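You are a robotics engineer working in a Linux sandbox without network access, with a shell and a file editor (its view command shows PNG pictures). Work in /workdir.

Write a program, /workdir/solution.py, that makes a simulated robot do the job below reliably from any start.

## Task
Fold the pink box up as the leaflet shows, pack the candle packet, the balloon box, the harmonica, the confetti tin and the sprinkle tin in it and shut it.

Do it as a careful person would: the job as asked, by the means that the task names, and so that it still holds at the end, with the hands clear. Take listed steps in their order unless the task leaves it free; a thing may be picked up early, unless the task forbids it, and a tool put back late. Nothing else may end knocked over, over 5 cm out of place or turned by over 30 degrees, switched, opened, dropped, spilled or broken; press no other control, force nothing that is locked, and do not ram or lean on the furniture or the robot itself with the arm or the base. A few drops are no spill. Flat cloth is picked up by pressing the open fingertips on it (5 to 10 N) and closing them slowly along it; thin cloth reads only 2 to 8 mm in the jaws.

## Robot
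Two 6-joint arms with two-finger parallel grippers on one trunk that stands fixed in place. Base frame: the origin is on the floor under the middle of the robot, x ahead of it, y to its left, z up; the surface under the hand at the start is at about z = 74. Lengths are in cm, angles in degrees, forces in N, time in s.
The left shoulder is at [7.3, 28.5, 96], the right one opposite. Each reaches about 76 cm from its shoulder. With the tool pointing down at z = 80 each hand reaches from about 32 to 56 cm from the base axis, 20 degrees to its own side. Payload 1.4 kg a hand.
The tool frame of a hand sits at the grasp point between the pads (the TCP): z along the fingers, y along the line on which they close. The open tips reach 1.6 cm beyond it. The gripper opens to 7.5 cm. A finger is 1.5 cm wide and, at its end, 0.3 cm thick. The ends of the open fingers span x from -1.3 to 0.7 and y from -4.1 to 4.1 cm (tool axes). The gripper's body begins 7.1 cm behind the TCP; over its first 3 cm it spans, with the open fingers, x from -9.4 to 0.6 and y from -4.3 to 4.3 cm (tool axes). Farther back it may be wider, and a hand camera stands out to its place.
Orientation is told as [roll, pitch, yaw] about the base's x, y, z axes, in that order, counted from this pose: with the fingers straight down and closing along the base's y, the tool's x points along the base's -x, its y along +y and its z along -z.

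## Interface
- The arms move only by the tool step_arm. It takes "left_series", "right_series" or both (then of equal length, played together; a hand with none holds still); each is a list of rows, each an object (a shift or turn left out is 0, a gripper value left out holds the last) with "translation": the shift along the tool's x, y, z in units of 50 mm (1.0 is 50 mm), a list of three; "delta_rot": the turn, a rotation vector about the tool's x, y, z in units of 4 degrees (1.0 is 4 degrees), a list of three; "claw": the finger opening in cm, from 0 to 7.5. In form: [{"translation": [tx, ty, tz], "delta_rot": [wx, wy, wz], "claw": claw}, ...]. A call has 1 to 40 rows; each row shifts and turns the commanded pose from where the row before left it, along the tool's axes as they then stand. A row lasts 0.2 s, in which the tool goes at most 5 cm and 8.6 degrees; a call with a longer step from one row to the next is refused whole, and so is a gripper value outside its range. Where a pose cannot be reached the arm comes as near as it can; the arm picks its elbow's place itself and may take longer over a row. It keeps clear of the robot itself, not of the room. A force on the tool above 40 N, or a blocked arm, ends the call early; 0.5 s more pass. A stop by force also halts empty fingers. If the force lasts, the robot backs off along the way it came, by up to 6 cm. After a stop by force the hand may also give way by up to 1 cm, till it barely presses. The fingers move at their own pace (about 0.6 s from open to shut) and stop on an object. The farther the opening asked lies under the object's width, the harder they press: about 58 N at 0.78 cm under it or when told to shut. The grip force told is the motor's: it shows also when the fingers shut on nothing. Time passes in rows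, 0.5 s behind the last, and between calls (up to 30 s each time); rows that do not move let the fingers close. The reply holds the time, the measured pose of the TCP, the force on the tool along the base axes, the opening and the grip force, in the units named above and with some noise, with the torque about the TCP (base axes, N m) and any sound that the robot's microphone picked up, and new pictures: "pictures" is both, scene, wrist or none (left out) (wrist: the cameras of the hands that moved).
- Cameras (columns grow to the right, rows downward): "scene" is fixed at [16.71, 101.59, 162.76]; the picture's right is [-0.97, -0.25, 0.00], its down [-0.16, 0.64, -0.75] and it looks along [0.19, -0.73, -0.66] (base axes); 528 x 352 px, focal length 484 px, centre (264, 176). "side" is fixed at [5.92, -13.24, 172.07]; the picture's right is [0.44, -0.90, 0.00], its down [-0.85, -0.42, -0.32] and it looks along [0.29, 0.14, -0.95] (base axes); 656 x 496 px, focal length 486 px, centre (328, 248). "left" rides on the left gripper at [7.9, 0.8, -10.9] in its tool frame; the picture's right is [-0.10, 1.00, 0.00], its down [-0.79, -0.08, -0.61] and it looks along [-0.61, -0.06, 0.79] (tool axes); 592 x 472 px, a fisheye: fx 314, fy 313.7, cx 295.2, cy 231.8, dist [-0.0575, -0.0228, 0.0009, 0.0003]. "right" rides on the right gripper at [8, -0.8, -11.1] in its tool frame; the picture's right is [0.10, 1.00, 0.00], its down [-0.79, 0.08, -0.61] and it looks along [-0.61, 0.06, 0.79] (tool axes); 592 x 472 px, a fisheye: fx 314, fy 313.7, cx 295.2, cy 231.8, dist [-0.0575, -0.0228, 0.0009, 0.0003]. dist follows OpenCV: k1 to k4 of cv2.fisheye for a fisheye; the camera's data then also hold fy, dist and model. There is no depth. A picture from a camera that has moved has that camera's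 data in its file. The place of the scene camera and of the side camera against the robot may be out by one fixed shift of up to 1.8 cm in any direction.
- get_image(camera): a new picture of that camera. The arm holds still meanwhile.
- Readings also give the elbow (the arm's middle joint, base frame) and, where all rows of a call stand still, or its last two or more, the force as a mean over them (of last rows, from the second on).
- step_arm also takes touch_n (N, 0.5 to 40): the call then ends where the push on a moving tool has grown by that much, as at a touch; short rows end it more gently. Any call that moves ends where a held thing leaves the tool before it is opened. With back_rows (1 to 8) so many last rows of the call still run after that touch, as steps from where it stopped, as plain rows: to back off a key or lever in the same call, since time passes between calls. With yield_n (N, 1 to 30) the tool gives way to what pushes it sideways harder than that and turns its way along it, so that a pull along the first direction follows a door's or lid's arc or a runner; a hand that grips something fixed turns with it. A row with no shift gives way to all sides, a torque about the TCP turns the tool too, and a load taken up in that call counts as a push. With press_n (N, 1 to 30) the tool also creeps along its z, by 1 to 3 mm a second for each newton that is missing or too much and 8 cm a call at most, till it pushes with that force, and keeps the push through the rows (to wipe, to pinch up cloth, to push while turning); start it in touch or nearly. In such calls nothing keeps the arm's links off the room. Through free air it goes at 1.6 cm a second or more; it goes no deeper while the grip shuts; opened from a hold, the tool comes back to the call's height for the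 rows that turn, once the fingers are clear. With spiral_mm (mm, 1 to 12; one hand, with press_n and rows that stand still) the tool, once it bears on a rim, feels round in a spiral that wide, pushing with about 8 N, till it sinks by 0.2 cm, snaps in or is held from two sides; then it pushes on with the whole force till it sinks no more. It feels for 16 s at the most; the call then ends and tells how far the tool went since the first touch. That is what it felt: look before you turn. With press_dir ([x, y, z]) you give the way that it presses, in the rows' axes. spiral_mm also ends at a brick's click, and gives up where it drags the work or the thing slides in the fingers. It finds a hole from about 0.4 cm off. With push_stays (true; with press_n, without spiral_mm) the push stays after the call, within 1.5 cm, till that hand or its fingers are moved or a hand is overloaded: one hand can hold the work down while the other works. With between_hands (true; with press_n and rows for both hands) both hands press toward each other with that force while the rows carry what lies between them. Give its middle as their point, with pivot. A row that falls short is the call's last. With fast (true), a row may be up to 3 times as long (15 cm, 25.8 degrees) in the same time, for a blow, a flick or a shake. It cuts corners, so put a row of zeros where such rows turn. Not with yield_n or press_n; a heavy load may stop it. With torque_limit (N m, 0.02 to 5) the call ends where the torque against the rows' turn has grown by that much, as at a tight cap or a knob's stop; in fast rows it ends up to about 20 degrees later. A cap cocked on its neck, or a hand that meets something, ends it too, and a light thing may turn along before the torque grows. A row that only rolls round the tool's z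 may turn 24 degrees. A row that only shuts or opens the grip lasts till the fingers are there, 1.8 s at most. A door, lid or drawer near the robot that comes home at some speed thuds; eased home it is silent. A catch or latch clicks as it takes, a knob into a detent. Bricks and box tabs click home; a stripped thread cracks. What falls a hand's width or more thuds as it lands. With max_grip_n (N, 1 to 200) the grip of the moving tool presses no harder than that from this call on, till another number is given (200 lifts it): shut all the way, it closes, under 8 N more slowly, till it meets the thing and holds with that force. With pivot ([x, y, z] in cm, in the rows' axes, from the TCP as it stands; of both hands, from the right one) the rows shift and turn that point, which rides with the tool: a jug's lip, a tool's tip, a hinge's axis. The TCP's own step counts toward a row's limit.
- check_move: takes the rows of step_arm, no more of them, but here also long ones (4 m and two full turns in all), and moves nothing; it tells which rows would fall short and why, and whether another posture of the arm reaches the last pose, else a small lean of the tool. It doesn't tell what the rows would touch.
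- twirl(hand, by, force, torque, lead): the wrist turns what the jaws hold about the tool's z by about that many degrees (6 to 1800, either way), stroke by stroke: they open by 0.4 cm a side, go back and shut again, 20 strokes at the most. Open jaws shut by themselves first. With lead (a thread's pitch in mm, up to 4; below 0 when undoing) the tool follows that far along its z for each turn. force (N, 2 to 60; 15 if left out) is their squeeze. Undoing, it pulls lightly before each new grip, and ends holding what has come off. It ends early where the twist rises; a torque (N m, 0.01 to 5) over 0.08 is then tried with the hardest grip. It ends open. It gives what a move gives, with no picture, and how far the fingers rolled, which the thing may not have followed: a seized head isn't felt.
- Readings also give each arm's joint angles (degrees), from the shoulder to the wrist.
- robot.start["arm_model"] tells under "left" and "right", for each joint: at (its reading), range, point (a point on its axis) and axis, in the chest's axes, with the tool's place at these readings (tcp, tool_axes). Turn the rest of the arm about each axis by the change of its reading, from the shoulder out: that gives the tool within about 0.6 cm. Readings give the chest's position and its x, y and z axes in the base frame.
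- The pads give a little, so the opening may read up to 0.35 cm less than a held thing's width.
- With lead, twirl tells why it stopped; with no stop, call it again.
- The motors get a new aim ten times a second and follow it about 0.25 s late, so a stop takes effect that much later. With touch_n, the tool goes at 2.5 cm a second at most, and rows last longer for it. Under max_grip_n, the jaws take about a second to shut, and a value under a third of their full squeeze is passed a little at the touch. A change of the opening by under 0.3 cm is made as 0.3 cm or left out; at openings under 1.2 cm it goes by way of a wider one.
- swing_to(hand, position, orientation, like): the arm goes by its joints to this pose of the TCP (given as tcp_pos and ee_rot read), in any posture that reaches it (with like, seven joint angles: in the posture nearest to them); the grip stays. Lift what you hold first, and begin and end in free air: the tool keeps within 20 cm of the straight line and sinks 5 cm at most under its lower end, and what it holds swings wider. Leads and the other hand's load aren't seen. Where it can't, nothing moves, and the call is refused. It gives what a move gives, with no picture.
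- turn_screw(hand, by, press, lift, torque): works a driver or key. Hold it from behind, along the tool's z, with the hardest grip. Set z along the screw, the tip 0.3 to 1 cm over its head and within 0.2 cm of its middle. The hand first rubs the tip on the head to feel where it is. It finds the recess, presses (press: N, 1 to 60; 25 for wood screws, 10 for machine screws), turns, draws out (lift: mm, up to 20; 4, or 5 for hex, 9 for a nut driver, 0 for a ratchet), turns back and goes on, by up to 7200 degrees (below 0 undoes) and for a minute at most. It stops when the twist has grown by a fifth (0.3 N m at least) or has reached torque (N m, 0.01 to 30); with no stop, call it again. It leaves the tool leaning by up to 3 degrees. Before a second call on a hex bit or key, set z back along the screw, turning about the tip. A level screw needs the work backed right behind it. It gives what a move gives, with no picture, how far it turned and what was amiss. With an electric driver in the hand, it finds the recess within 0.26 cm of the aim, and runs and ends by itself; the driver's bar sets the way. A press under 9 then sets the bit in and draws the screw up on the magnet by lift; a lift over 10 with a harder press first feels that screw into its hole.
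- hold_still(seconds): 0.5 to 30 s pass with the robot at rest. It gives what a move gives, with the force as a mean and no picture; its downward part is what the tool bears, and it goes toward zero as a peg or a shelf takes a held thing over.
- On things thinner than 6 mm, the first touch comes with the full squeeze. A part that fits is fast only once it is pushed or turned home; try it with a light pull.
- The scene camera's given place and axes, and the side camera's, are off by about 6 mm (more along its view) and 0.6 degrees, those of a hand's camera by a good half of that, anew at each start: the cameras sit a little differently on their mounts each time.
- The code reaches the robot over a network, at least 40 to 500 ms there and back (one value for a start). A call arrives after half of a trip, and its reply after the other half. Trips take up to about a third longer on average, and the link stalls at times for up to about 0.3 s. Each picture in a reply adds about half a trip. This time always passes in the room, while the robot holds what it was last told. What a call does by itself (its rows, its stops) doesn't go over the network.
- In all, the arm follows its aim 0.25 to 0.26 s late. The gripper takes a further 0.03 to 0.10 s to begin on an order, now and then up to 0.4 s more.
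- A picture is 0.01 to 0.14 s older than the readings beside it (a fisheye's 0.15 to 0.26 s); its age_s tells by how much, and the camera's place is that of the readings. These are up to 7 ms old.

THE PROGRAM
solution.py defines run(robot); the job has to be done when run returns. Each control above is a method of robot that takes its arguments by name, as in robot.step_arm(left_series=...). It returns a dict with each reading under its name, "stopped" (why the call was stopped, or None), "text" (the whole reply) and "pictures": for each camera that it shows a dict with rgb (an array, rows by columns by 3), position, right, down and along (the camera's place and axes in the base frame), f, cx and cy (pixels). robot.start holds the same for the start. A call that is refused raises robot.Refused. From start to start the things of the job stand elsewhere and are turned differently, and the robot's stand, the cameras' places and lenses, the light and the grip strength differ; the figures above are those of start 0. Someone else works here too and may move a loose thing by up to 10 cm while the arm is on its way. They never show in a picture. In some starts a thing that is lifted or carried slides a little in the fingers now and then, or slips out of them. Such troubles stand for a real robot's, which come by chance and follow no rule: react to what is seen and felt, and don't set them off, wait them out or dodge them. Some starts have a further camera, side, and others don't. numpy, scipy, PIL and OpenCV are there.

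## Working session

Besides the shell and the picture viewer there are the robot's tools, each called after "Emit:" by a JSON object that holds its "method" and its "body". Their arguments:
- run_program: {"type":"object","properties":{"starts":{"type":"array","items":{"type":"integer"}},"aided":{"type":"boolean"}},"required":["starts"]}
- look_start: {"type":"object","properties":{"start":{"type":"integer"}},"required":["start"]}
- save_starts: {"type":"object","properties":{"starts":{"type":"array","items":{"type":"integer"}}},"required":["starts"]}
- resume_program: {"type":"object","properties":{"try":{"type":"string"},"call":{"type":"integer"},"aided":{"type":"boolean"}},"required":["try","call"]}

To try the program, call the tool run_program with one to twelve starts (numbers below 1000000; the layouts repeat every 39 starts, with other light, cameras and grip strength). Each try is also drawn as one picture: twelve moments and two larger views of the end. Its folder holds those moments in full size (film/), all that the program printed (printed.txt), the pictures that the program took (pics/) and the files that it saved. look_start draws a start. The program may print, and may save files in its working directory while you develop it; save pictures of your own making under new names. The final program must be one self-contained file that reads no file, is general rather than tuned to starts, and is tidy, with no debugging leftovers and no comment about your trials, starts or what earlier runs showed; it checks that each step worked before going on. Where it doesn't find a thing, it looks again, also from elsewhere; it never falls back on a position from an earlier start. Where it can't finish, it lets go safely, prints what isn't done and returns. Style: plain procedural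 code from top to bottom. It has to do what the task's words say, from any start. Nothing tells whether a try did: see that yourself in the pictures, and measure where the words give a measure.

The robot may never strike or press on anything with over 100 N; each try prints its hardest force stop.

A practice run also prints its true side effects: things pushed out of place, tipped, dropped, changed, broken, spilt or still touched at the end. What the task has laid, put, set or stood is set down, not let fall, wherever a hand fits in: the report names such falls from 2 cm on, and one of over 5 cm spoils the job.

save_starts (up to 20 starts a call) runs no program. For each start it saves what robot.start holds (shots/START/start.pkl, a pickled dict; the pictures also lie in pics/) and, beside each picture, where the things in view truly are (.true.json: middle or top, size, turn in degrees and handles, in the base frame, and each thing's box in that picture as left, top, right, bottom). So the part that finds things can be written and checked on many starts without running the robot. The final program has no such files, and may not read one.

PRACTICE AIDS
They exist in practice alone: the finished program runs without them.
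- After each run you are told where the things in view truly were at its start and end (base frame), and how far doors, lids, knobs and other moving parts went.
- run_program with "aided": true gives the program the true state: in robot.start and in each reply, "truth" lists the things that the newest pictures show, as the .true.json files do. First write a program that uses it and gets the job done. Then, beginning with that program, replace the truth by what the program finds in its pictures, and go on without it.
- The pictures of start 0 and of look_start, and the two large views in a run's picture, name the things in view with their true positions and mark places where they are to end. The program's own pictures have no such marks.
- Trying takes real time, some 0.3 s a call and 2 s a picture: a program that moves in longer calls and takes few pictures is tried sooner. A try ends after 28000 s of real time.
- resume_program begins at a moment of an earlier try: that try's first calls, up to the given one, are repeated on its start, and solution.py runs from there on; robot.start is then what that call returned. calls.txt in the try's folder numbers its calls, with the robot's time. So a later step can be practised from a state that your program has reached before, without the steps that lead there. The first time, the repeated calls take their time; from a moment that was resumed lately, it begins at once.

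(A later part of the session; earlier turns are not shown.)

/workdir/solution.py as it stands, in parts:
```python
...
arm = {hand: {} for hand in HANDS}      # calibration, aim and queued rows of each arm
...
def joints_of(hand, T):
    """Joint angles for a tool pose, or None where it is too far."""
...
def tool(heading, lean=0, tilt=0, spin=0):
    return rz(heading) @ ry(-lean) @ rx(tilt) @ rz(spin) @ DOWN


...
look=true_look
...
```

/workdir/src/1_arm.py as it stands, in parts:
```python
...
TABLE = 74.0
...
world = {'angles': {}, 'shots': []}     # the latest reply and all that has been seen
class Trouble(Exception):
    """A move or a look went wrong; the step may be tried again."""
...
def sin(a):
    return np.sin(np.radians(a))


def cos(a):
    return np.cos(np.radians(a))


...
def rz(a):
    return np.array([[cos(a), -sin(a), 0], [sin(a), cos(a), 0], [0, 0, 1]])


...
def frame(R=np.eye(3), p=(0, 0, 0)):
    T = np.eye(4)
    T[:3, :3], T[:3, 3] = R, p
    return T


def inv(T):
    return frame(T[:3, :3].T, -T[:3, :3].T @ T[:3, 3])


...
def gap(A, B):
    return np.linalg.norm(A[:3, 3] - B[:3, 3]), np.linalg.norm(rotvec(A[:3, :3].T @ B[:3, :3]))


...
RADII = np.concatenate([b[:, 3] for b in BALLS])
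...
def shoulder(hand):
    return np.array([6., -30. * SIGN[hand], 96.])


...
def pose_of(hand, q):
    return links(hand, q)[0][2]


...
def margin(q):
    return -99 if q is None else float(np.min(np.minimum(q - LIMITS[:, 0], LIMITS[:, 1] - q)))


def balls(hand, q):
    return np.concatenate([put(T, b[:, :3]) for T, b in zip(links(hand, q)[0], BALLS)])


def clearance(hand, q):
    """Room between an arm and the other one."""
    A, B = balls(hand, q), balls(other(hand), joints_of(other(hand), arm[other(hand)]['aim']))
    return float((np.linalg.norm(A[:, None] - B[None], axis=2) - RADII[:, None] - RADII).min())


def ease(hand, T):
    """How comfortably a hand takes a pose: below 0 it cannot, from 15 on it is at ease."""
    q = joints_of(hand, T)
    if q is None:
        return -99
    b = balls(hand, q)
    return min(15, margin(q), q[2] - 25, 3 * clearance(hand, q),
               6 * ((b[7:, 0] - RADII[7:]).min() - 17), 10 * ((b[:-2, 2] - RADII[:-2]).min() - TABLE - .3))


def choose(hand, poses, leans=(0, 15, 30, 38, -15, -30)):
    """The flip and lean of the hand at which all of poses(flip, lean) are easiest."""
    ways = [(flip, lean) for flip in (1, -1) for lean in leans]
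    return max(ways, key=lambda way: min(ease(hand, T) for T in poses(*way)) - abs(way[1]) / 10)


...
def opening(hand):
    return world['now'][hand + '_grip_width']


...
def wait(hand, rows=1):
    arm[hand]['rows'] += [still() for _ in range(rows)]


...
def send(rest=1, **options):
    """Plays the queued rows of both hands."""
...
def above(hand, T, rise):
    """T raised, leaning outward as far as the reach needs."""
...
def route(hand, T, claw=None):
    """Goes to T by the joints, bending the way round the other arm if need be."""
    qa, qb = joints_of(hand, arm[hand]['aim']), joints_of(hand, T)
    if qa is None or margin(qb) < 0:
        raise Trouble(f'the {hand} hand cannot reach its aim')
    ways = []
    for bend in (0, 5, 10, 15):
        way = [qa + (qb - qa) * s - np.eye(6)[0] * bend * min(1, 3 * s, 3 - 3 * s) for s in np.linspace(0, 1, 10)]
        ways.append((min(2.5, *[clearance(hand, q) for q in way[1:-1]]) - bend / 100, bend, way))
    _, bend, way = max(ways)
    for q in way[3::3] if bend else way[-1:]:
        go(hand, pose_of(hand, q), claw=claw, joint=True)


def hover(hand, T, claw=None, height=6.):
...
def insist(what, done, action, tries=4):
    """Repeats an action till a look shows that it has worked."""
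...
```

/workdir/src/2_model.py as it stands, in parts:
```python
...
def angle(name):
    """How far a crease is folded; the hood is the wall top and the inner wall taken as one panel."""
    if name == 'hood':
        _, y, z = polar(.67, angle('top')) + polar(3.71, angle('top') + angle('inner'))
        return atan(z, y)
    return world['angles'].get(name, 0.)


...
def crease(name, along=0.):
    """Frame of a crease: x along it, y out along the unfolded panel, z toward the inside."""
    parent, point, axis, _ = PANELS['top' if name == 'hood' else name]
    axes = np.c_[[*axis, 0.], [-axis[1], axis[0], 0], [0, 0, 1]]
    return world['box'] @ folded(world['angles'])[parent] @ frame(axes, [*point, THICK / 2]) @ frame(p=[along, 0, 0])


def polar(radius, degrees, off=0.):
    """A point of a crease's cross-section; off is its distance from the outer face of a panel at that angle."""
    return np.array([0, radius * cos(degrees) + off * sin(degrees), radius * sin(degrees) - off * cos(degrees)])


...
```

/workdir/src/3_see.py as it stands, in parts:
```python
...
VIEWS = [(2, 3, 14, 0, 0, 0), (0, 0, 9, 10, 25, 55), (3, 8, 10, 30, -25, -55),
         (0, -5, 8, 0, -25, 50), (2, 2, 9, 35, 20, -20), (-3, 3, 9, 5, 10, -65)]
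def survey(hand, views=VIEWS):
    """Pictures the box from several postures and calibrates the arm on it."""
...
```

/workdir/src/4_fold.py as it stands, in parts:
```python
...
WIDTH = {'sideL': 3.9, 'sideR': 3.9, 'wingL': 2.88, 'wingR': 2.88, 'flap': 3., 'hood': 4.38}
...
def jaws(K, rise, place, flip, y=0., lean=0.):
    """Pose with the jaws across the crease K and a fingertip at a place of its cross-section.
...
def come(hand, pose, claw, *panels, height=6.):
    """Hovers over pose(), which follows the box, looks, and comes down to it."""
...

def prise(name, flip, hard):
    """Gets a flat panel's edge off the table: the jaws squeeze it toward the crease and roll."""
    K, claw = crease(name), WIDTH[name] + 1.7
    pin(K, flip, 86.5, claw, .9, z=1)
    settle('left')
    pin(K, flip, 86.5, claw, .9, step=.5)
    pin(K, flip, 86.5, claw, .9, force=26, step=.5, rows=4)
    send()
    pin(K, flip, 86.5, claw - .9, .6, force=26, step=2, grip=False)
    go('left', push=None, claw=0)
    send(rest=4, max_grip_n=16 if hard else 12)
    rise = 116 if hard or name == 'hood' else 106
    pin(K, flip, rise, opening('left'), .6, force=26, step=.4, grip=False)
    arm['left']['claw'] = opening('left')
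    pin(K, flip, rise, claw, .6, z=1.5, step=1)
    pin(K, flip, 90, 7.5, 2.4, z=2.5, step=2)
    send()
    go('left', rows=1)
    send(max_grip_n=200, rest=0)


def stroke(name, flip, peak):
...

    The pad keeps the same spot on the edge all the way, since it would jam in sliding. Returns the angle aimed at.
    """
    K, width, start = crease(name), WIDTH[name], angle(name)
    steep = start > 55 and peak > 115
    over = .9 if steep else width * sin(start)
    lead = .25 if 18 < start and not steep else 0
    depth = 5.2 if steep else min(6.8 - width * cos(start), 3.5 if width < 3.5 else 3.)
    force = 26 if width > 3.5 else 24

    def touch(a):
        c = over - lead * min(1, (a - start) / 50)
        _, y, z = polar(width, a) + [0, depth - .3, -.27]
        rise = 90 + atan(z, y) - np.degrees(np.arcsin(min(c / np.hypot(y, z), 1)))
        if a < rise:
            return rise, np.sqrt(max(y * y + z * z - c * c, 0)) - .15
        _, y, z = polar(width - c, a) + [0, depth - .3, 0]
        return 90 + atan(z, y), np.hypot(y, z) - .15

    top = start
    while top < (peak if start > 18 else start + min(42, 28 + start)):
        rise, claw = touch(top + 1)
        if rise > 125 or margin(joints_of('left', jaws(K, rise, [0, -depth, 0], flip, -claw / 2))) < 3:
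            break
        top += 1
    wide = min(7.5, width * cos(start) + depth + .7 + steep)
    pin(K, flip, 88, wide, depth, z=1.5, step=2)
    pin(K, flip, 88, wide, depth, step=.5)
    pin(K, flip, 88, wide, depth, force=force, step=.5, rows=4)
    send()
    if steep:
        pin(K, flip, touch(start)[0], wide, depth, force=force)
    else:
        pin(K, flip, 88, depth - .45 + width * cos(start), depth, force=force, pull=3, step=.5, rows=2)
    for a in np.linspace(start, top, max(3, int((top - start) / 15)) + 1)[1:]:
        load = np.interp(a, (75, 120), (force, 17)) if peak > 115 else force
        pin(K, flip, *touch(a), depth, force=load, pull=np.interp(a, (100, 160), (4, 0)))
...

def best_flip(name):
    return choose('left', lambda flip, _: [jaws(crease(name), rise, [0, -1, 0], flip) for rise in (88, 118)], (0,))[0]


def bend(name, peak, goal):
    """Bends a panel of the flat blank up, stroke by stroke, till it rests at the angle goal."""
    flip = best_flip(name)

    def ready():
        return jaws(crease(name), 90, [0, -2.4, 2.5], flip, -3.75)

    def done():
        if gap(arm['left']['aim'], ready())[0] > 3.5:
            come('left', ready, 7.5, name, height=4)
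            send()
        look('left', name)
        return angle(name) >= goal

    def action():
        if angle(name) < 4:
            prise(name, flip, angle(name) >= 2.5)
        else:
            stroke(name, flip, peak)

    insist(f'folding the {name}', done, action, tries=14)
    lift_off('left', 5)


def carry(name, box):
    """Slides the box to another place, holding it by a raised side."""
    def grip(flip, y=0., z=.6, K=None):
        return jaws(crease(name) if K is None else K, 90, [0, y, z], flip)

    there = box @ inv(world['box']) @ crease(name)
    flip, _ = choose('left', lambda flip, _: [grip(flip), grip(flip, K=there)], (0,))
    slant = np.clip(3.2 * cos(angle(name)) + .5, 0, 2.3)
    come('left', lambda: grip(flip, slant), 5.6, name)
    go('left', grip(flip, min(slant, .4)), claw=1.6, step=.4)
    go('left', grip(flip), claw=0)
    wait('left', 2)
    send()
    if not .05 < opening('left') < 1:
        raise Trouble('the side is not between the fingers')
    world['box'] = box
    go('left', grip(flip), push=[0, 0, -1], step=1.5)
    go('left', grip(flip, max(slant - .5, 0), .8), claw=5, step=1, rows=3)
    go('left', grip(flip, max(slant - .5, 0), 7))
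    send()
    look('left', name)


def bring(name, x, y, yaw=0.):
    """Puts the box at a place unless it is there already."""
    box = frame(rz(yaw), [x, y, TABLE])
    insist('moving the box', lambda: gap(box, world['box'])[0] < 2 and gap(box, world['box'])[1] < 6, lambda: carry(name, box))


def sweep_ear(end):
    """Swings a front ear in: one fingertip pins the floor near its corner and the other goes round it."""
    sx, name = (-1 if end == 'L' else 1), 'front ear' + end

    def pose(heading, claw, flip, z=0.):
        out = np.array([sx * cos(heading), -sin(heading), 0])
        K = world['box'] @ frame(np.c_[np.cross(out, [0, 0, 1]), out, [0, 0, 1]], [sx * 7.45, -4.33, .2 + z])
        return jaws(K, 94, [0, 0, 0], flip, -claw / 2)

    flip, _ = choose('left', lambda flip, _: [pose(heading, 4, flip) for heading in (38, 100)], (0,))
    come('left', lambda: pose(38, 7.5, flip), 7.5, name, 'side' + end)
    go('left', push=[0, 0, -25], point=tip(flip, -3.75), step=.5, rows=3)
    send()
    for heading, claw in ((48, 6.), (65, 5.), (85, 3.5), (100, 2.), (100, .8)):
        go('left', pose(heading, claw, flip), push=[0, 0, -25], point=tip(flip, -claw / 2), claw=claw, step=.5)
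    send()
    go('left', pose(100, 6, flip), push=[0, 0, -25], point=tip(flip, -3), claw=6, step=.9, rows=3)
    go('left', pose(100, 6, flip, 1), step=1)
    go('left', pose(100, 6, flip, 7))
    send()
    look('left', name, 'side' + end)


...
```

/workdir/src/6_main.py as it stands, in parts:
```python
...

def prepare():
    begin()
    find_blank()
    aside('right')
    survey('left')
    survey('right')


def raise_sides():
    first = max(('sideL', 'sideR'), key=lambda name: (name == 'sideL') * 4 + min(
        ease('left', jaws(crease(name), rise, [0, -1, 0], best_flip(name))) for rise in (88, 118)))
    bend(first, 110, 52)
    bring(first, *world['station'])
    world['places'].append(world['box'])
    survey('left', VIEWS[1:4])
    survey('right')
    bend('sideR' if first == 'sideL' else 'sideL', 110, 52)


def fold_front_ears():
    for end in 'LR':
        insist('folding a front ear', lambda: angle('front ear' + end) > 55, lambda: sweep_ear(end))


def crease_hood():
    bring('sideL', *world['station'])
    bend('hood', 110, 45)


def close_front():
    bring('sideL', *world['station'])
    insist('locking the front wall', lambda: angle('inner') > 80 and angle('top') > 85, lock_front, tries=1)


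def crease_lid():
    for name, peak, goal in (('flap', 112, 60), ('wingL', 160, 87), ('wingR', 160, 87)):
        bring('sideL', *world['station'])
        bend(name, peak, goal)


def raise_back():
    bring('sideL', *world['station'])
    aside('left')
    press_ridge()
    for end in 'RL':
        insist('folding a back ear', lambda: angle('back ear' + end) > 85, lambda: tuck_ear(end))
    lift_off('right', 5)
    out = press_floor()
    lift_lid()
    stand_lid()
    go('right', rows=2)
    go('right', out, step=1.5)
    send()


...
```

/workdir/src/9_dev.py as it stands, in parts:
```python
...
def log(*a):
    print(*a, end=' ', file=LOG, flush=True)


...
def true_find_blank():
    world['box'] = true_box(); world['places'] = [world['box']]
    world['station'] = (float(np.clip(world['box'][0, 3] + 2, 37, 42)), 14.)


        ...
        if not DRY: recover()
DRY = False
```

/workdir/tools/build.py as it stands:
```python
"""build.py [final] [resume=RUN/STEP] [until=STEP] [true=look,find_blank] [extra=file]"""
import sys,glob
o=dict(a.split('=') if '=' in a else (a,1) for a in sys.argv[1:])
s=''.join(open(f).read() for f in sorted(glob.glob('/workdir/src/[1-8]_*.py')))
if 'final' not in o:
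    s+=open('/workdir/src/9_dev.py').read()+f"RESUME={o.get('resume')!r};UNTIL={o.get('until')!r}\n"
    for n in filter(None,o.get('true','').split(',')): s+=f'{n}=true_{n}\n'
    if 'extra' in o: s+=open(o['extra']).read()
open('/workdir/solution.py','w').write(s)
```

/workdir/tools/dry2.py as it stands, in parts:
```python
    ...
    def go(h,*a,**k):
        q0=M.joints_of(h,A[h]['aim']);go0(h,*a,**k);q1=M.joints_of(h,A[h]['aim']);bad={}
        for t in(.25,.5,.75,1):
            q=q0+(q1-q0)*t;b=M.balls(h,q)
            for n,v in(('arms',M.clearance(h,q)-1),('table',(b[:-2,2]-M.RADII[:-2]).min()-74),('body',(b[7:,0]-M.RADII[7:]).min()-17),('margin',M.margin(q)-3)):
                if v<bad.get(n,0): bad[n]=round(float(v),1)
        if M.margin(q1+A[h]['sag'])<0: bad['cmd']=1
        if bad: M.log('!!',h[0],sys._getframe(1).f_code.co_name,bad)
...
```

```bash
cd /workdir && python - <<'E'
import re
p='src/4_fold.py';s=open(p).read()
s=s.replace('''def prise(name, flip, hard):''','''def pin_force(name):
    """How hard to pin the card; near the shoulder the joints' friction adds much to the force that is read."""
    return np.interp(np.linalg.norm((crease(name)[:3, 3] - shoulder('left'))[:2]), (20, 34), (21, 26 if WIDTH[name] > 3.5 else 24))


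def prise(name, flip, hard):''')
s=s.replace("K, claw = crease(name), WIDTH[name] + 1.7","K, claw, force = crease(name), WIDTH[name] + 1.7, pin_force(name)")
s=s.replace("force=26, step=.5, rows=4","force=force, step=.5, rows=6").replace("force=26,","force=force,")
s=s.replace("    force = 26 if width > 3.5 else 24\n","    force = pin_force(name)\n").replace("force=force, step=.5, rows=4","force=force, step=.5, rows=6")
s=s.replace('''def bend(name, peak, goal):
    """Bends a panel of the flat blank up, stroke by stroke, till it rests at the angle goal."""
''','''def bend(name, peak, goal, place=None):
    """Bends a panel of the flat blank up, stroke by stroke, till it rests at the angle goal; the box is kept near place."""
    if place:
        bring(*place)
''')
s=s.replace('''    def action():
        if angle(name) < 4:''','''    def action():
        if place and np.linalg.norm(world['box'][:2, 3] - place) > 4:
            bring(*place)
        elif angle(name) < 4:''')
s=s.replace('''def bring(name, x, y, yaw=0.):
    """Puts the box at a place unless it is there already."""
    box = frame(rz(yaw), [x, y, TABLE])''','''def bring(x, y):
    """Puts the box square at a place unless it is there already."""
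    box, name = frame(p=[x, y, TABLE]), 'sideL' if angle('sideL') > 40 else 'sideR\'''')
open(p,'w').write(s)
p='src/6_main.py';s=open(p).read()
a=s.index('def raise_sides');b=s.index('def raise_back')
s=s[:a]+'''def raise_sides():
    first = max(('sideL', 'sideR'), key=lambda name: (name == 'sideL') * 4 + min(
        ease('left', jaws(crease(name), rise, [0, 1, 2], best_flip(name))) for rise in (88, 118)))
    bend(first, 110, 53)
    bend('sideR' if first == 'sideL' else 'sideL', 110, 53, (min(world['lane'], 39), LEFT_SPOT))


def fold_front_ears():
    bring(world['lane'], LEFT_SPOT)
    for end in 'LR':
        insist('folding a front ear', lambda: angle('front ear' + end) > 55, lambda: sweep_ear(end))


def crease_hood():
    bend('hood', 110, 45, (world['lane'], LEFT_SPOT))


def close_front():
    bring(min(world['lane'], 40), MIDDLE_SPOT)
    world['places'].append(world['box'])
    survey('left', VIEWS[1:4])
    survey('right')
    insist('locking the front wall', lambda: angle('inner') > 80 and angle('top') > 85, lock_front, tries=1)


def crease_lid():
    for name, peak, goal in (('flap', 112, 60), ('wingL', 160, 87), ('wingR', 160, 87)):
        bend(name, peak, goal, (world['lane'], MIDDLE_SPOT))


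'''+s[b:].replace("bring('sideL', *world['station'])","bring(min(world['lane'], 40), MIDDLE_SPOT)")
s=s.replace("def prepare","LEFT_SPOT, MIDDLE_SPOT = 27., 14.\n\n\ndef prepare")
open(p,'w').write(s)
p='src/9_dev.py';s=open(p).read()
s=s.replace("world['station'] = (float(np.clip(world['box'][0, 3] + 2, 37, 42)), 14.)","x = world['box'][0, 3]; world['lane'] = float(max(min(x + 3, 40), 37, x - 10.5))")
s=s.replace("DRY = False","DRY = False\n_print = print\ndef print(*a, **k):\n    (_print if 'file' in k or a[0] == 'end' or a[0] == 'FAILED in' else lambda *a: log('{', str(a[0])[:90], '}'))(*a, **k)")
open(p,'w').write(s)
E
python tools/build.py true=look,find_blank && python tools/dry2.py 2 23 2>&1 | tail -30 | cut -c1-600
```

```text
FAILED in raise_sides 58 folding the sideL
2 
PREPARE 0: 
RAISE_SIDES 28: { folding the sideL: the left hand cannot reach its aim } recover { folding the sideL: the left hand cannot reach its aim } recover { folding the sideL: the left hand cannot reach its aim } recover { folding the sideL: the left hand cannot reach its aim } recover { folding the sideL: the left hand cannot reach its aim } recover { folding the sideL: the left hand cannot reach its aim } recover { folding the sideL: the left hand cannot reach its aim } recover { folding the sideL: the left hand cannot reach its aim } recover { folding the sideL: the left hand cannot reach its aim 
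FAILED folding the sideL ['    ~~~~^^^^^^^^^^^^^^^^', "    insist(f'folding the {name}', done, action, tries=14)", '  File "solution.py", line 473, in insist'] 
end 240 {'sR': 90, 'sL': 90, 'feL': 70, 'feR': 70, 'top': 90, 'fr': 90, 'in': 90, 'flap': 68, 'wL': 95, 'wR': 95, 'beR': 92, 'beL': 92, 'back': 45, 'lid': 10}
23 
PREPARE 0: 
RAISE_SIDES 26: prise(sideR) stroke(sideR) 0 stroke(sideR) >60 0 stroke(sideR) >92 0 stroke(sideR) >110 0 carry(sideR) prise(sideL) stroke(sideL) 0 stroke(sideL) >60 0 stroke(sideL) >92 0 stroke(sideL) >110 0 
FOLD_FRONT_EARS 60: sweep_ear(L) !! l route {'body': -2.0} sweep_ear(R) 
CREASE_HOOD 68: prise(hood) stroke(hood) >42 0 stroke(hood) >84 0 
CLOSE_FRONT 80: carry(sideL) anchor raise_front swing(right) >79 !! l lift_off {'arms': -1.2} stand_near_side stand_far_side roll_hood !! l roll_hood {'arms': -0.0} swing(left) !! l swing {'arms': -0.2} >253 >253 squeeze_front !! l squeeze_front {'arms': -0.2} !! r front_step {'arms': -0.1} !! l lift_off {'arms': -1.0} !! r front_step {'arms': -0.9} !! r front_step {'arms': -0.5} !! r front_step {'arms': -0.2} !! r front_step {'arms': -0.0} press_home 
CREASE_LID 150: prise(flap) stroke(flap) 0 stroke(flap) >60 0 stroke(flap) >112 0 prise(wingL) stroke(wingL) 0 stroke(wingL) >60 0 stroke(wingL) >160 0 stroke(wingL) >161 0 prise(wingR) stroke(wingR) 0 stroke(wingR) >60 0 stroke(wingR) >160 0 stroke(wingR) >161 0 
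RAISE_BACK 196: press_ridge tuck_ear(R) tuck_ear(L) press_floor lift_lid stand_lid push_lid 
SHUT 221: press_ridge push_lid 
```

```bash
cd /workdir && python - <<'E'
p='src/1_arm.py';s=open(p).read()
a=s.index("    ways = []\n    for bend in");b=s.index("        go(hand, pose_of(hand, q), claw=claw, joint=True)")
s=s[:a]+'''    ways = []
    for aside_by in (0, 5, 10, 15):
        for outward in (0, 7, 14):
            bulge = np.array([-aside_by, outward, -1.3 * outward, .3 * outward, 0, 0])
            way = [qa + (qb - qa) * s + bulge * min(1, 3 * s, 3 - 3 * s) for s in np.linspace(0, 1, 10)]
            room = min(min(2.5, clearance(hand, q), trunk_room(hand, q), margin(q), q[2] - 20) for q in way[1:-1])
            ways.append((room - (aside_by + outward) / 100, way[3::3] if bulge.any() else way[-1:]))
    for q in max(ways, key=lambda way: way[0])[1]:
'''+s[b:]
s=s.replace('''def ease(hand, T):''','''def trunk_room(hand, q):
    return (balls(hand, q)[7:, 0] - RADII[7:]).min() - 17


def ease(hand, T):''')
s=s.replace('''    b = balls(hand, q)
    return min(15, margin(q), q[2] - 25, 3 * clearance(hand, q),
               6 * ((b[7:, 0] - RADII[7:]).min() - 17), 10 * ((b[:-2, 2] - RADII[:-2]).min() - TABLE - .3))''','''    table_room = (balls(hand, q)[:-2, 2] - RADII[:-2]).min() - TABLE - .3
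    return min(15, margin(q), q[2] - 25, 3 * clearance(hand, q), 6 * trunk_room(hand, q), 10 * table_room)''')
open(p,'w').write(s)
E
python tools/build.py true=look,find_blank && sed -i 's/            print(f.{what}: {why}.)/&; traceback.print_exc(); 1\/0/' solution.py && python tools/dry2.py 2 2>&1 | grep -B1 -A1 -E 'solution.py' | head -40
```

```text
Traceback (most recent call last):
  File "solution.py", line 471, in insist
    if done():
       ~~~~^^
  File "solution.py", line 874, in done
    come('left', ready, 7.5, name, height=4)
    ~~~~^^^^^^^^^^^^^^^^^^^^^^^^^^^^^^^^^^^^
  File "solution.py", line 767, in come
    hover(hand, first, claw, height)
    ~~~~~^^^^^^^^^^^^^^^^^^^^^^^^^^^
  File "solution.py", line 431, in hover
    route(hand, end, claw)
    ~~~~~^^^^^^^^^^^^^^^^^
  File "solution.py", line 408, in route
    raise Trouble(f'the {hand} hand cannot reach its aim')
--
Traceback (most recent call last):
  File "solution.py", line 471, in insist
    if done():
       ~~~~^^
  File "solution.py", line 874, in done
    come('left', ready, 7.5, name, height=4)
    ~~~~^^^^^^^^^^^^^^^^^^^^^^^^^^^^^^^^^^^^
  File "solution.py", line 767, in come
    hover(hand, first, claw, height)
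    ~~~~~^^^^^^^^^^^^^^^^^^^^^^^^^^^
  File "solution.py", line 431, in hover
    route(hand, end, claw)
    ~~~~~^^^^^^^^^^^^^^^^^
  File "solution.py", line 408, in route
    raise Trouble(f'the {hand} hand cannot reach its aim')
--
    ~~~~~^^^^^^^^
  File "solution.py", line 1441, in run
    world['step'] = step.__name__; log(f'\n{step.__name__.upper()} {robot.n}:'); step(); send(); save(step.__name__)
                                                                                 ~~~~^^
  File "solution.py", line 1275, in raise_sides
    bend(first, 110, 53)
    ~~~~^^^^^^^^^^^^^^^^
  File "solution.py", line 887, in bend
```

```bash
cd /workdir && python tools/build.py true=look,find_blank && python - <<'E'
import solution as M,numpy as np
M.world['box']=M.frame(M.rz(22),[54,20,74]);M.arm['right']['aim']=M.frame(M.tool(0),[32,-38,92])
for f in(1,-1):
    for T in (M.jaws(M.crease('sideL'),88,[0,-1,0],f),M.jaws(M.crease('sideL'),118,[0,-1,0],f),M.jaws(M.crease('sideL'),90,[0,-2.4,2.5],f,-3.75)):
        print(f,M.joints_of('left',T),M.ease('left',T))
E
```

```text
1 [ 14.2  41.2 102.2  34.9  91.2 126.2] -8.205326798152598
1 [  7.5  67.4  57.8  79.7  76.6 116.6] 1.4113538038567555
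1 [ 15.8  35.9 104.8  39.4  90.  127.8] -9.763553476728802
-1 [ 23.   51.2  83.   44.3  91.4 -45. ] 15
-1 None -99
-1 [ 24.6  46.3  85.8  47.9  90.  -43.4] 15
```

```bash
cd /workdir && python - <<'E'
p='src/4_fold.py';s=open(p).read()
s=s.replace('''    rise = 116 if hard or name == 'hood' else 106
''','''    rise = 116 if hard or name == 'hood' else 106
    while rise > 100 and ease('left', jaws(K, rise, [0, -.6, 0], flip, -claw / 2)) < 0:
        rise -= 2
''')
s=s.replace("margin(joints_of('left', jaws(K, rise, [0, -depth, 0], flip, -claw / 2))) < 3","ease('left', jaws(K, rise, [0, -depth, 0], flip, -claw / 2)) < 0")
s=s.replace('''def best_flip(name):
    return choose('left', lambda flip, _: [jaws(crease(name), rise, [0, -1, 0], flip) for rise in (88, 118)], (0,))[0]
''','''def bending_ease(name, flip):
    upright, *tilted = (ease('left', jaws(crease(name), rise, [0, y, z], flip)) for rise, y, z in ((88, 1.4, 2.5), (106, -1, 0), (120, -1, 0)))
    return min(upright, tilted[0]) + max(tilted[1], 0) / 5


def best_flip(name):
    return max((1, -1), key=lambda flip: bending_ease(name, flip))
''')
open(p,'w').write(s)
p='src/6_main.py';s=open(p).read()
s=s.replace('''(name == 'sideL') * 4 + min(
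        ease('left', jaws(crease(name), rise, [0, 1, 2], best_flip(name))) for rise in (88, 118)))''','''bending_ease(name, best_flip(name)) + 2 * (name == 'sideL'))''')
open(p,'w').write(s)
E
python tools/build.py true=look,find_blank until=crease_hood && python tools/dry2.py $(seq 0 38) 2>&1 | grep -E '!!|FAIL|\{ ' | cut -c1-300 | head -30; python tools/build.py true=look,find_blank
```

```text
RAISE_SIDES 28: prise(sideL) stroke(sideL) 0 stroke(sideL) >60 0 stroke(sideL) !! l pin {'margin': -2.9} !! l pin {'margin': -1.8} >71 0 stroke(sideL) !! l pin {'margin': -1.7} !! l pin {'margin': -0.5} >79 0 stroke(sideL) !! l pin {'margin': -2.4} !! l pin {'margin': -1.0} >85 0 stroke(sideL) !! l 
FAILED in raise_sides 93 folding the sideL
RAISE_SIDES 28: prise(sideL) stroke(sideL) 0 stroke(sideL) >60 0 stroke(sideL) !! l pin {'margin': -1.6} !! l pin {'margin': -0.6} >71 0 stroke(sideL) !! l pin {'margin': -2.0} !! l pin {'margin': -0.8} >80 0 stroke(sideL) !! l pin {'margin': -2.1} !! l pin {'margin': -0.8} >86 0 stroke(sideL) { fol
FAILED folding the sideL ['    ~~~~^^^^^^^^^^^^^^^^', "    insist(f'folding the {name}', done, action, tries=14)", '  File "solution.py", line 478, in insist'] 
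PREPARE 0: !! r route {'body': -0.5} 
RAISE_SIDES 28: prise(sideL) stroke(sideL) 0 stroke(sideL) >60 0 stroke(sideL) !! l pin {'margin': -2.7} !! l pin {'margin': -1.9} >88 0 stroke(sideL) >110 0 carry(sideL) prise(sideR) stroke(sideR) 0 stroke(sideR) >60 0 stroke(sideR) >92 0 stroke(sideR) >110 0 
RAISE_SIDES 28: prise(sideL) stroke(sideL) 0 stroke(sideL) >60 0 stroke(sideL) !! l pin {'margin': -2.4} !! l pin {'margin': -1.5} >77 0 stroke(sideL) !! l pin {'margin': -2.8} !! l pin {'margin': -1.6} >92 0 stroke(sideL) !! l pin {'margin': -0.3} >110 0 carry(sideL) prise(sideR) stroke(sideR) 0 st
RAISE_SIDES 28: prise(sideL) stroke(sideL) 0 stroke(sideL) >60 0 stroke(sideL) !! l pin {'margin': -2.7} !! l pin {'margin': -1.7} >75 0 stroke(sideL) !! l pin {'margin': -2.4} !! l pin {'margin': -1.2} >87 0 stroke(sideL) !! l pin {'margin': -2.9} !! l pin {'margin': -1.4} >99 0 stroke(sideL) >110 
RAISE_SIDES 28: prise(sideL) stroke(sideL) 0 stroke(sideL) >60 0 stroke(sideL) !! l pin {'margin': -2.9} !! l pin {'margin': -2.2} >90 0 stroke(sideL) >110 0 carry(sideL) prise(sideR) stroke(sideR) 0 stroke(sideR) >60 0 stroke(sideR) >92 0 stroke(sideR) >110 0 
RAISE_SIDES 28: prise(sideL) stroke(sideL) 0 stroke(sideL) >60 0 stroke(sideL) !! l pin {'margin': -2.7} !! l pin {'margin': -1.9} >86 0 stroke(sideL) >111 0 carry(sideL) prise(sideR) stroke(sideR) 0 stroke(sideR) >60 0 stroke(sideR) >92 0 stroke(sideR) >110 0 
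RAISE_SIDES 28: prise(sideL) stroke(sideL) 0 stroke(sideL) >60 0 stroke(sideL) !! l pin {'margin': -2.6} !! l pin {'margin': -1.9} >89 0 stroke(sideL) >111 0 carry(sideL) prise(sideR) stroke(sideR) 0 stroke(sideR) >60 0 stroke(sideR) >92 0 stroke(sideR) >110 0 
RAISE_SIDES 28: prise(sideL) stroke(sideL) 0 stroke(sideL) >60 0 stroke(sideL) !! l pin {'margin': -2.4} !! l pin {'margin': -1.6} >85 0 stroke(sideL) >110 0 carry(sideL) prise(sideR) stroke(sideR) 0 stroke(sideR) >60 0 stroke(sideR) >92 0 stroke(sideR) >110 0 
FAILED in raise_sides 93 folding the sideL
RAISE_SIDES 28: prise(sideL) stroke(sideL) 0 stroke(sideL) >60 0 stroke(sideL) !! l pin {'margin': -1.5} !! l pin {'margin': -0.5} >69 0 stroke(sideL) !! l pin {'margin': -2.6} !! l pin {'margin': -1.4} >77 0 stroke(sideL) !! l pin {'margin': -1.9} !! l pin {'margin': -0.7} >82 0 stroke(sideL) { fol
FAILED folding the sideL ['    ~~~~^^^^^^^^^^^^^^^^', "    insist(f'folding the {name}', done, action, tries=14)", '  File "solution.py", line 478, in insist'] 
RAISE_SIDES 28: prise(sideL) stroke(sideL) 0 stroke(sideL) >60 0 stroke(sideL) !! l pin {'margin': -1.9} !! l pin {'margin': -1.0} >77 0 stroke(sideL) !! l pin {'margin': -2.4} !! l pin {'margin': -1.2} >92 0 stroke(sideL) >110 0 carry(sideL) prise(sideR) stroke(sideR) 0 stroke(sideR) >60 0 stroke(s
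RAISE_SIDES 28: prise(sideL) stroke(sideL) 0 stroke(sideL) >60 0 stroke(sideL) !! l pin {'margin': -1.8} !! l pin {'margin': -0.9} >76 0 stroke(sideL) !! l pin {'margin': -3.0} !! l pin {'margin': -1.8} >90 0 stroke(sideL) !! l pin {'margin': -2.9} !! l pin {'margin': -1.3} >109 0 carry(sideL) prise
RAISE_SIDES 28: prise(sideL) stroke(sideL) 0 stroke(sideL) >60 0 stroke(sideL) !! l pin {'margin': -2.4} !! l pin {'margin': -1.7} >91 0 stroke(sideL) >111 0 carry(sideL) prise(sideR) stroke(sideR) 0 stroke(sideR) >60 0 stroke(sideR) >92 0 stroke(sideR) >110 0 
RAISE_SIDES 28: prise(sideL) stroke(sideL) 0 stroke(sideL) >60 0 stroke(sideL) !! l pin {'margin': -3.0} !! l pin {'margin': -2.2} >85 0 stroke(sideL) >110 0 carry(sideL) prise(sideR) stroke(sideR) 0 stroke(sideR) >60 0 stroke(sideR) >92 0 stroke(sideR) >110 0 
RAISE_SIDES 28: prise(sideL) stroke(sideL) 0 stroke(sideL) >60 0 stroke(sideL) !! l pin {'margin': -2.6} !! l pin {'margin': -1.8} >88 0 stroke(sideL) >110 0 carry(sideL) prise(sideR) stroke(sideR) 0 stroke(sideR) >60 0 stroke(sideR) >92 0 stroke(sideR) >110 0 
```

```bash
cd /workdir && python - <<'E'
p='src/4_fold.py';s=open(p).read()
a=s.index("def carry(");b=s.index("def sweep_ear")
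s=s[:a]+'''def carry(name, box):
    """Slides the box to another place, holding it by a raised side."""
    rise = min(90, angle(name) + 33)
    claw = min(5.6, 3.9 * sin(max(rise - angle(name), 0)) + 2.6)
    deep = .7 + claw * cos(rise) / sin(rise) / 1.5

    def grip(flip, off=0., out=deep, K=None):
        return jaws(crease(name) if K is None else K, rise, polar(out, rise, off), flip)

    there = box @ inv(world['box']) @ crease(name)
    flip, _ = choose('left', lambda flip, _: [grip(flip), grip(flip, K=there)], (0,))
    come('left', lambda: grip(flip, claw / 2 - .9, 4.5), claw, name, height=3)
    go('left', grip(flip, claw / 2 - .9), step=1.2)
    go('left', grip(flip, .3), claw=1.6, step=.4)
    go('left', grip(flip), claw=0)
    wait('left', 2)
    send()
    if not .03 < opening('left') < 1:
        raise Trouble('the side is not between the fingers')
    world['box'] = box
    go('left', grip(flip), push=[0, 0, -1], step=1.5)
    go('left', grip(flip, claw / 2 - .9, deep + .2), claw=claw, step=1, rows=3)
    go('left', above('left', grip(flip, claw / 2 - .9, 5), 2.5))
    send()
    look('left', name)


def bring(x, y):
    """Puts the box square at a place unless it is there already."""
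    box, name = frame(p=[x, y, TABLE]), 'sideL' if angle('sideL') > 25 else 'sideR'
    insist('moving the box', lambda: gap(box, world['box'])[0] < 2 and gap(box, world['box'])[1] < 6, lambda: carry(name, box))


'''+s[b:]
open(p,'w').write(s)
p='src/6_main.py';s=open(p).read()
s=s.replace('''    bend(first, 110, 53)
    bend('sideR' if first == 'sideL' else 'sideL', 110, 53, (min(world['lane'], 39), LEFT_SPOT))
''','''    bend(first, 110, 29)
    bend('sideR', 110, 53, (min(world['lane'], 39), LEFT_SPOT))
    bend('sideL', 110, 53, (world['lane'], LEFT_SPOT))
''')
open(p,'w').write(s)
E
python tools/build.py true=look,find_blank until=crease_hood && python tools/dry2.py $(seq 0 38) 2>&1 | grep -E 'FAIL|\{ |body|table|Error' | cut -c1-400 | head -30; python tools/build.py true=look,find_blank
```

```text
RAISE_SIDES 28: prise(sideL) stroke(sideL) 0 stroke(sideL) >60 0 stroke(sideL) !! l pin {'margin': -2.9} !! l pin {'margin': -1.8} >71 0 carry(sideL) !! l carry {'body': -1.3} !! l carry {'body': -2.4} !! l hover {'body': -2.4} prise(sideR) stroke(sideR) 0 stroke(sideR) >60 0 stroke(sideR) >92 0 stroke(sideR) >110 0 carry(sideL) !! l route {'body': -2.2} !! l come {'body': -2.2} !! l come {'body':
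RAISE_SIDES 28: prise(sideL) stroke(sideL) 0 stroke(sideL) >60 0 stroke(sideL) !! l pin {'margin': -1.6} !! l pin {'margin': -0.6} >71 0 carry(sideL) !! l carry {'body': -1.3} !! l carry {'body': -2.4} !! l hover {'body': -2.4} prise(sideR) stroke(sideR) 0 stroke(sideR) >60 0 stroke(sideR) >92 0 stroke(sideR) >110 0 carry(sideL) !! l route {'body': -2.2} !! l come {'body': -2.2} !! l come {'body':
PREPARE 0: !! r route {'body': -0.5} 
RAISE_SIDES 28: prise(sideL) stroke(sideL) 0 stroke(sideL) >60 0 stroke(sideL) !! l pin {'margin': -2.4} !! l pin {'margin': -1.5} >77 0 carry(sideL) !! l carry {'body': -0.2} !! l carry {'body': -1.2} !! l hover {'body': -1.2} prise(sideR) stroke(sideR) 0 stroke(sideR) >60 0 stroke(sideR) >92 0 stroke(sideR) >110 0 stroke(sideL) >110 0 
RAISE_SIDES 28: prise(sideL) stroke(sideL) 0 stroke(sideL) >60 0 stroke(sideL) !! l pin {'margin': -2.7} !! l pin {'margin': -1.7} >75 0 carry(sideL) !! l carry {'body': -0.5} !! l carry {'body': -1.6} !! l hover {'body': -1.6} prise(sideR) stroke(sideR) 0 stroke(sideR) >60 0 stroke(sideR) >92 0 stroke(sideR) >110 0 carry(sideL) !! l route {'body': -1.4} !! l come {'body': -1.4} !! l come {'body':
RAISE_SIDES 28: prise(sideL) stroke(sideL) 0 stroke(sideL) >60 0 stroke(sideL) !! l pin {'margin': -1.5} !! l pin {'margin': -0.5} >69 0 carry(sideL) !! l carry {'body': -0.3} !! l carry {'body': -1.7, 'margin': -1.8} !! l carry {'body': -2.8, 'margin': -0.7} !! l hover {'body': -2.8} prise(sideR) stroke(sideR) 0 stroke(sideR) >60 0 stroke(sideR) >92 0 stroke(sideR) >110 0 carry(sideL) !! l route 
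RAISE_SIDES 26: prise(sideL) stroke(sideL) 0 stroke(sideL) >60 0 stroke(sideL) >92 0 carry(sideL) !! l route {'body': -0.3} !! l come {'body': -0.3} !! l come {'body': -0.3} !! l carry {'body': -0.2} prise(sideR) stroke(sideR) 0 stroke(sideR) >60 0 stroke(sideR) >92 0 stroke(sideR) >110 0 stroke(sideL) >110 0 
RAISE_SIDES 28: prise(sideL) stroke(sideL) 0 stroke(sideL) >60 0 stroke(sideL) !! l pin {'margin': -1.9} !! l pin {'margin': -1.0} >77 0 carry(sideL) !! l carry {'body': -0.2} !! l carry {'body': -1.2} !! l hover {'body': -1.2} prise(sideR) stroke(sideR) 0 stroke(sideR) >60 0 stroke(sideR) >92 0 stroke(sideR) >110 0 carry(sideL) !! l route {'body': -1.0} !! l come {'body': -1.0} !! l come {'body':
RAISE_SIDES 28: prise(sideL) stroke(sideL) 0 stroke(sideL) >60 0 stroke(sideL) !! l pin {'margin': -1.8} !! l pin {'margin': -0.9} >76 0 carry(sideL) !! l carry {'body': -0.3} !! l carry {'body': -1.4} !! l hover {'body': -1.4} prise(sideR) stroke(sideR) 0 stroke(sideR) >60 0 stroke(sideR) >92 0 stroke(sideR) >110 0 stroke(sideL) >110 0 
```

```bash
cd /workdir && python - <<'E'
p='src/6_main.py';s=open(p).read()
a=s.index("    bend(first, 110, 29)");b=s.index("def fold_front_ears")
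s=s[:a]+'''    if bending_ease(first, best_flip(first)) < 16:
        bend(first, 110, 29)
        bring(float(np.clip(world['box'][0, 3], world['lane'], 44)), LEFT_SPOT)
    bend(first, 110, 53)
    if first == 'sideL':
        bend('sideR', 110, 53, (min(world['lane'], 39), LEFT_SPOT))
    else:
        bend('sideL', 110, 53, (world['lane'], LEFT_SPOT))


'''+s[b:]
open(p,'w').write(s)
E
python tools/build.py true=look,find_blank until=crease_hood && python tools/dry2.py $(seq 0 38) 2>&1 | grep -E 'FAIL|\{ |body|table|Error' | cut -c1-400 | head -30; python tools/build.py true=look,find_blank
```

```text
PREPARE 0: !! r route {'body': -0.5} 
```

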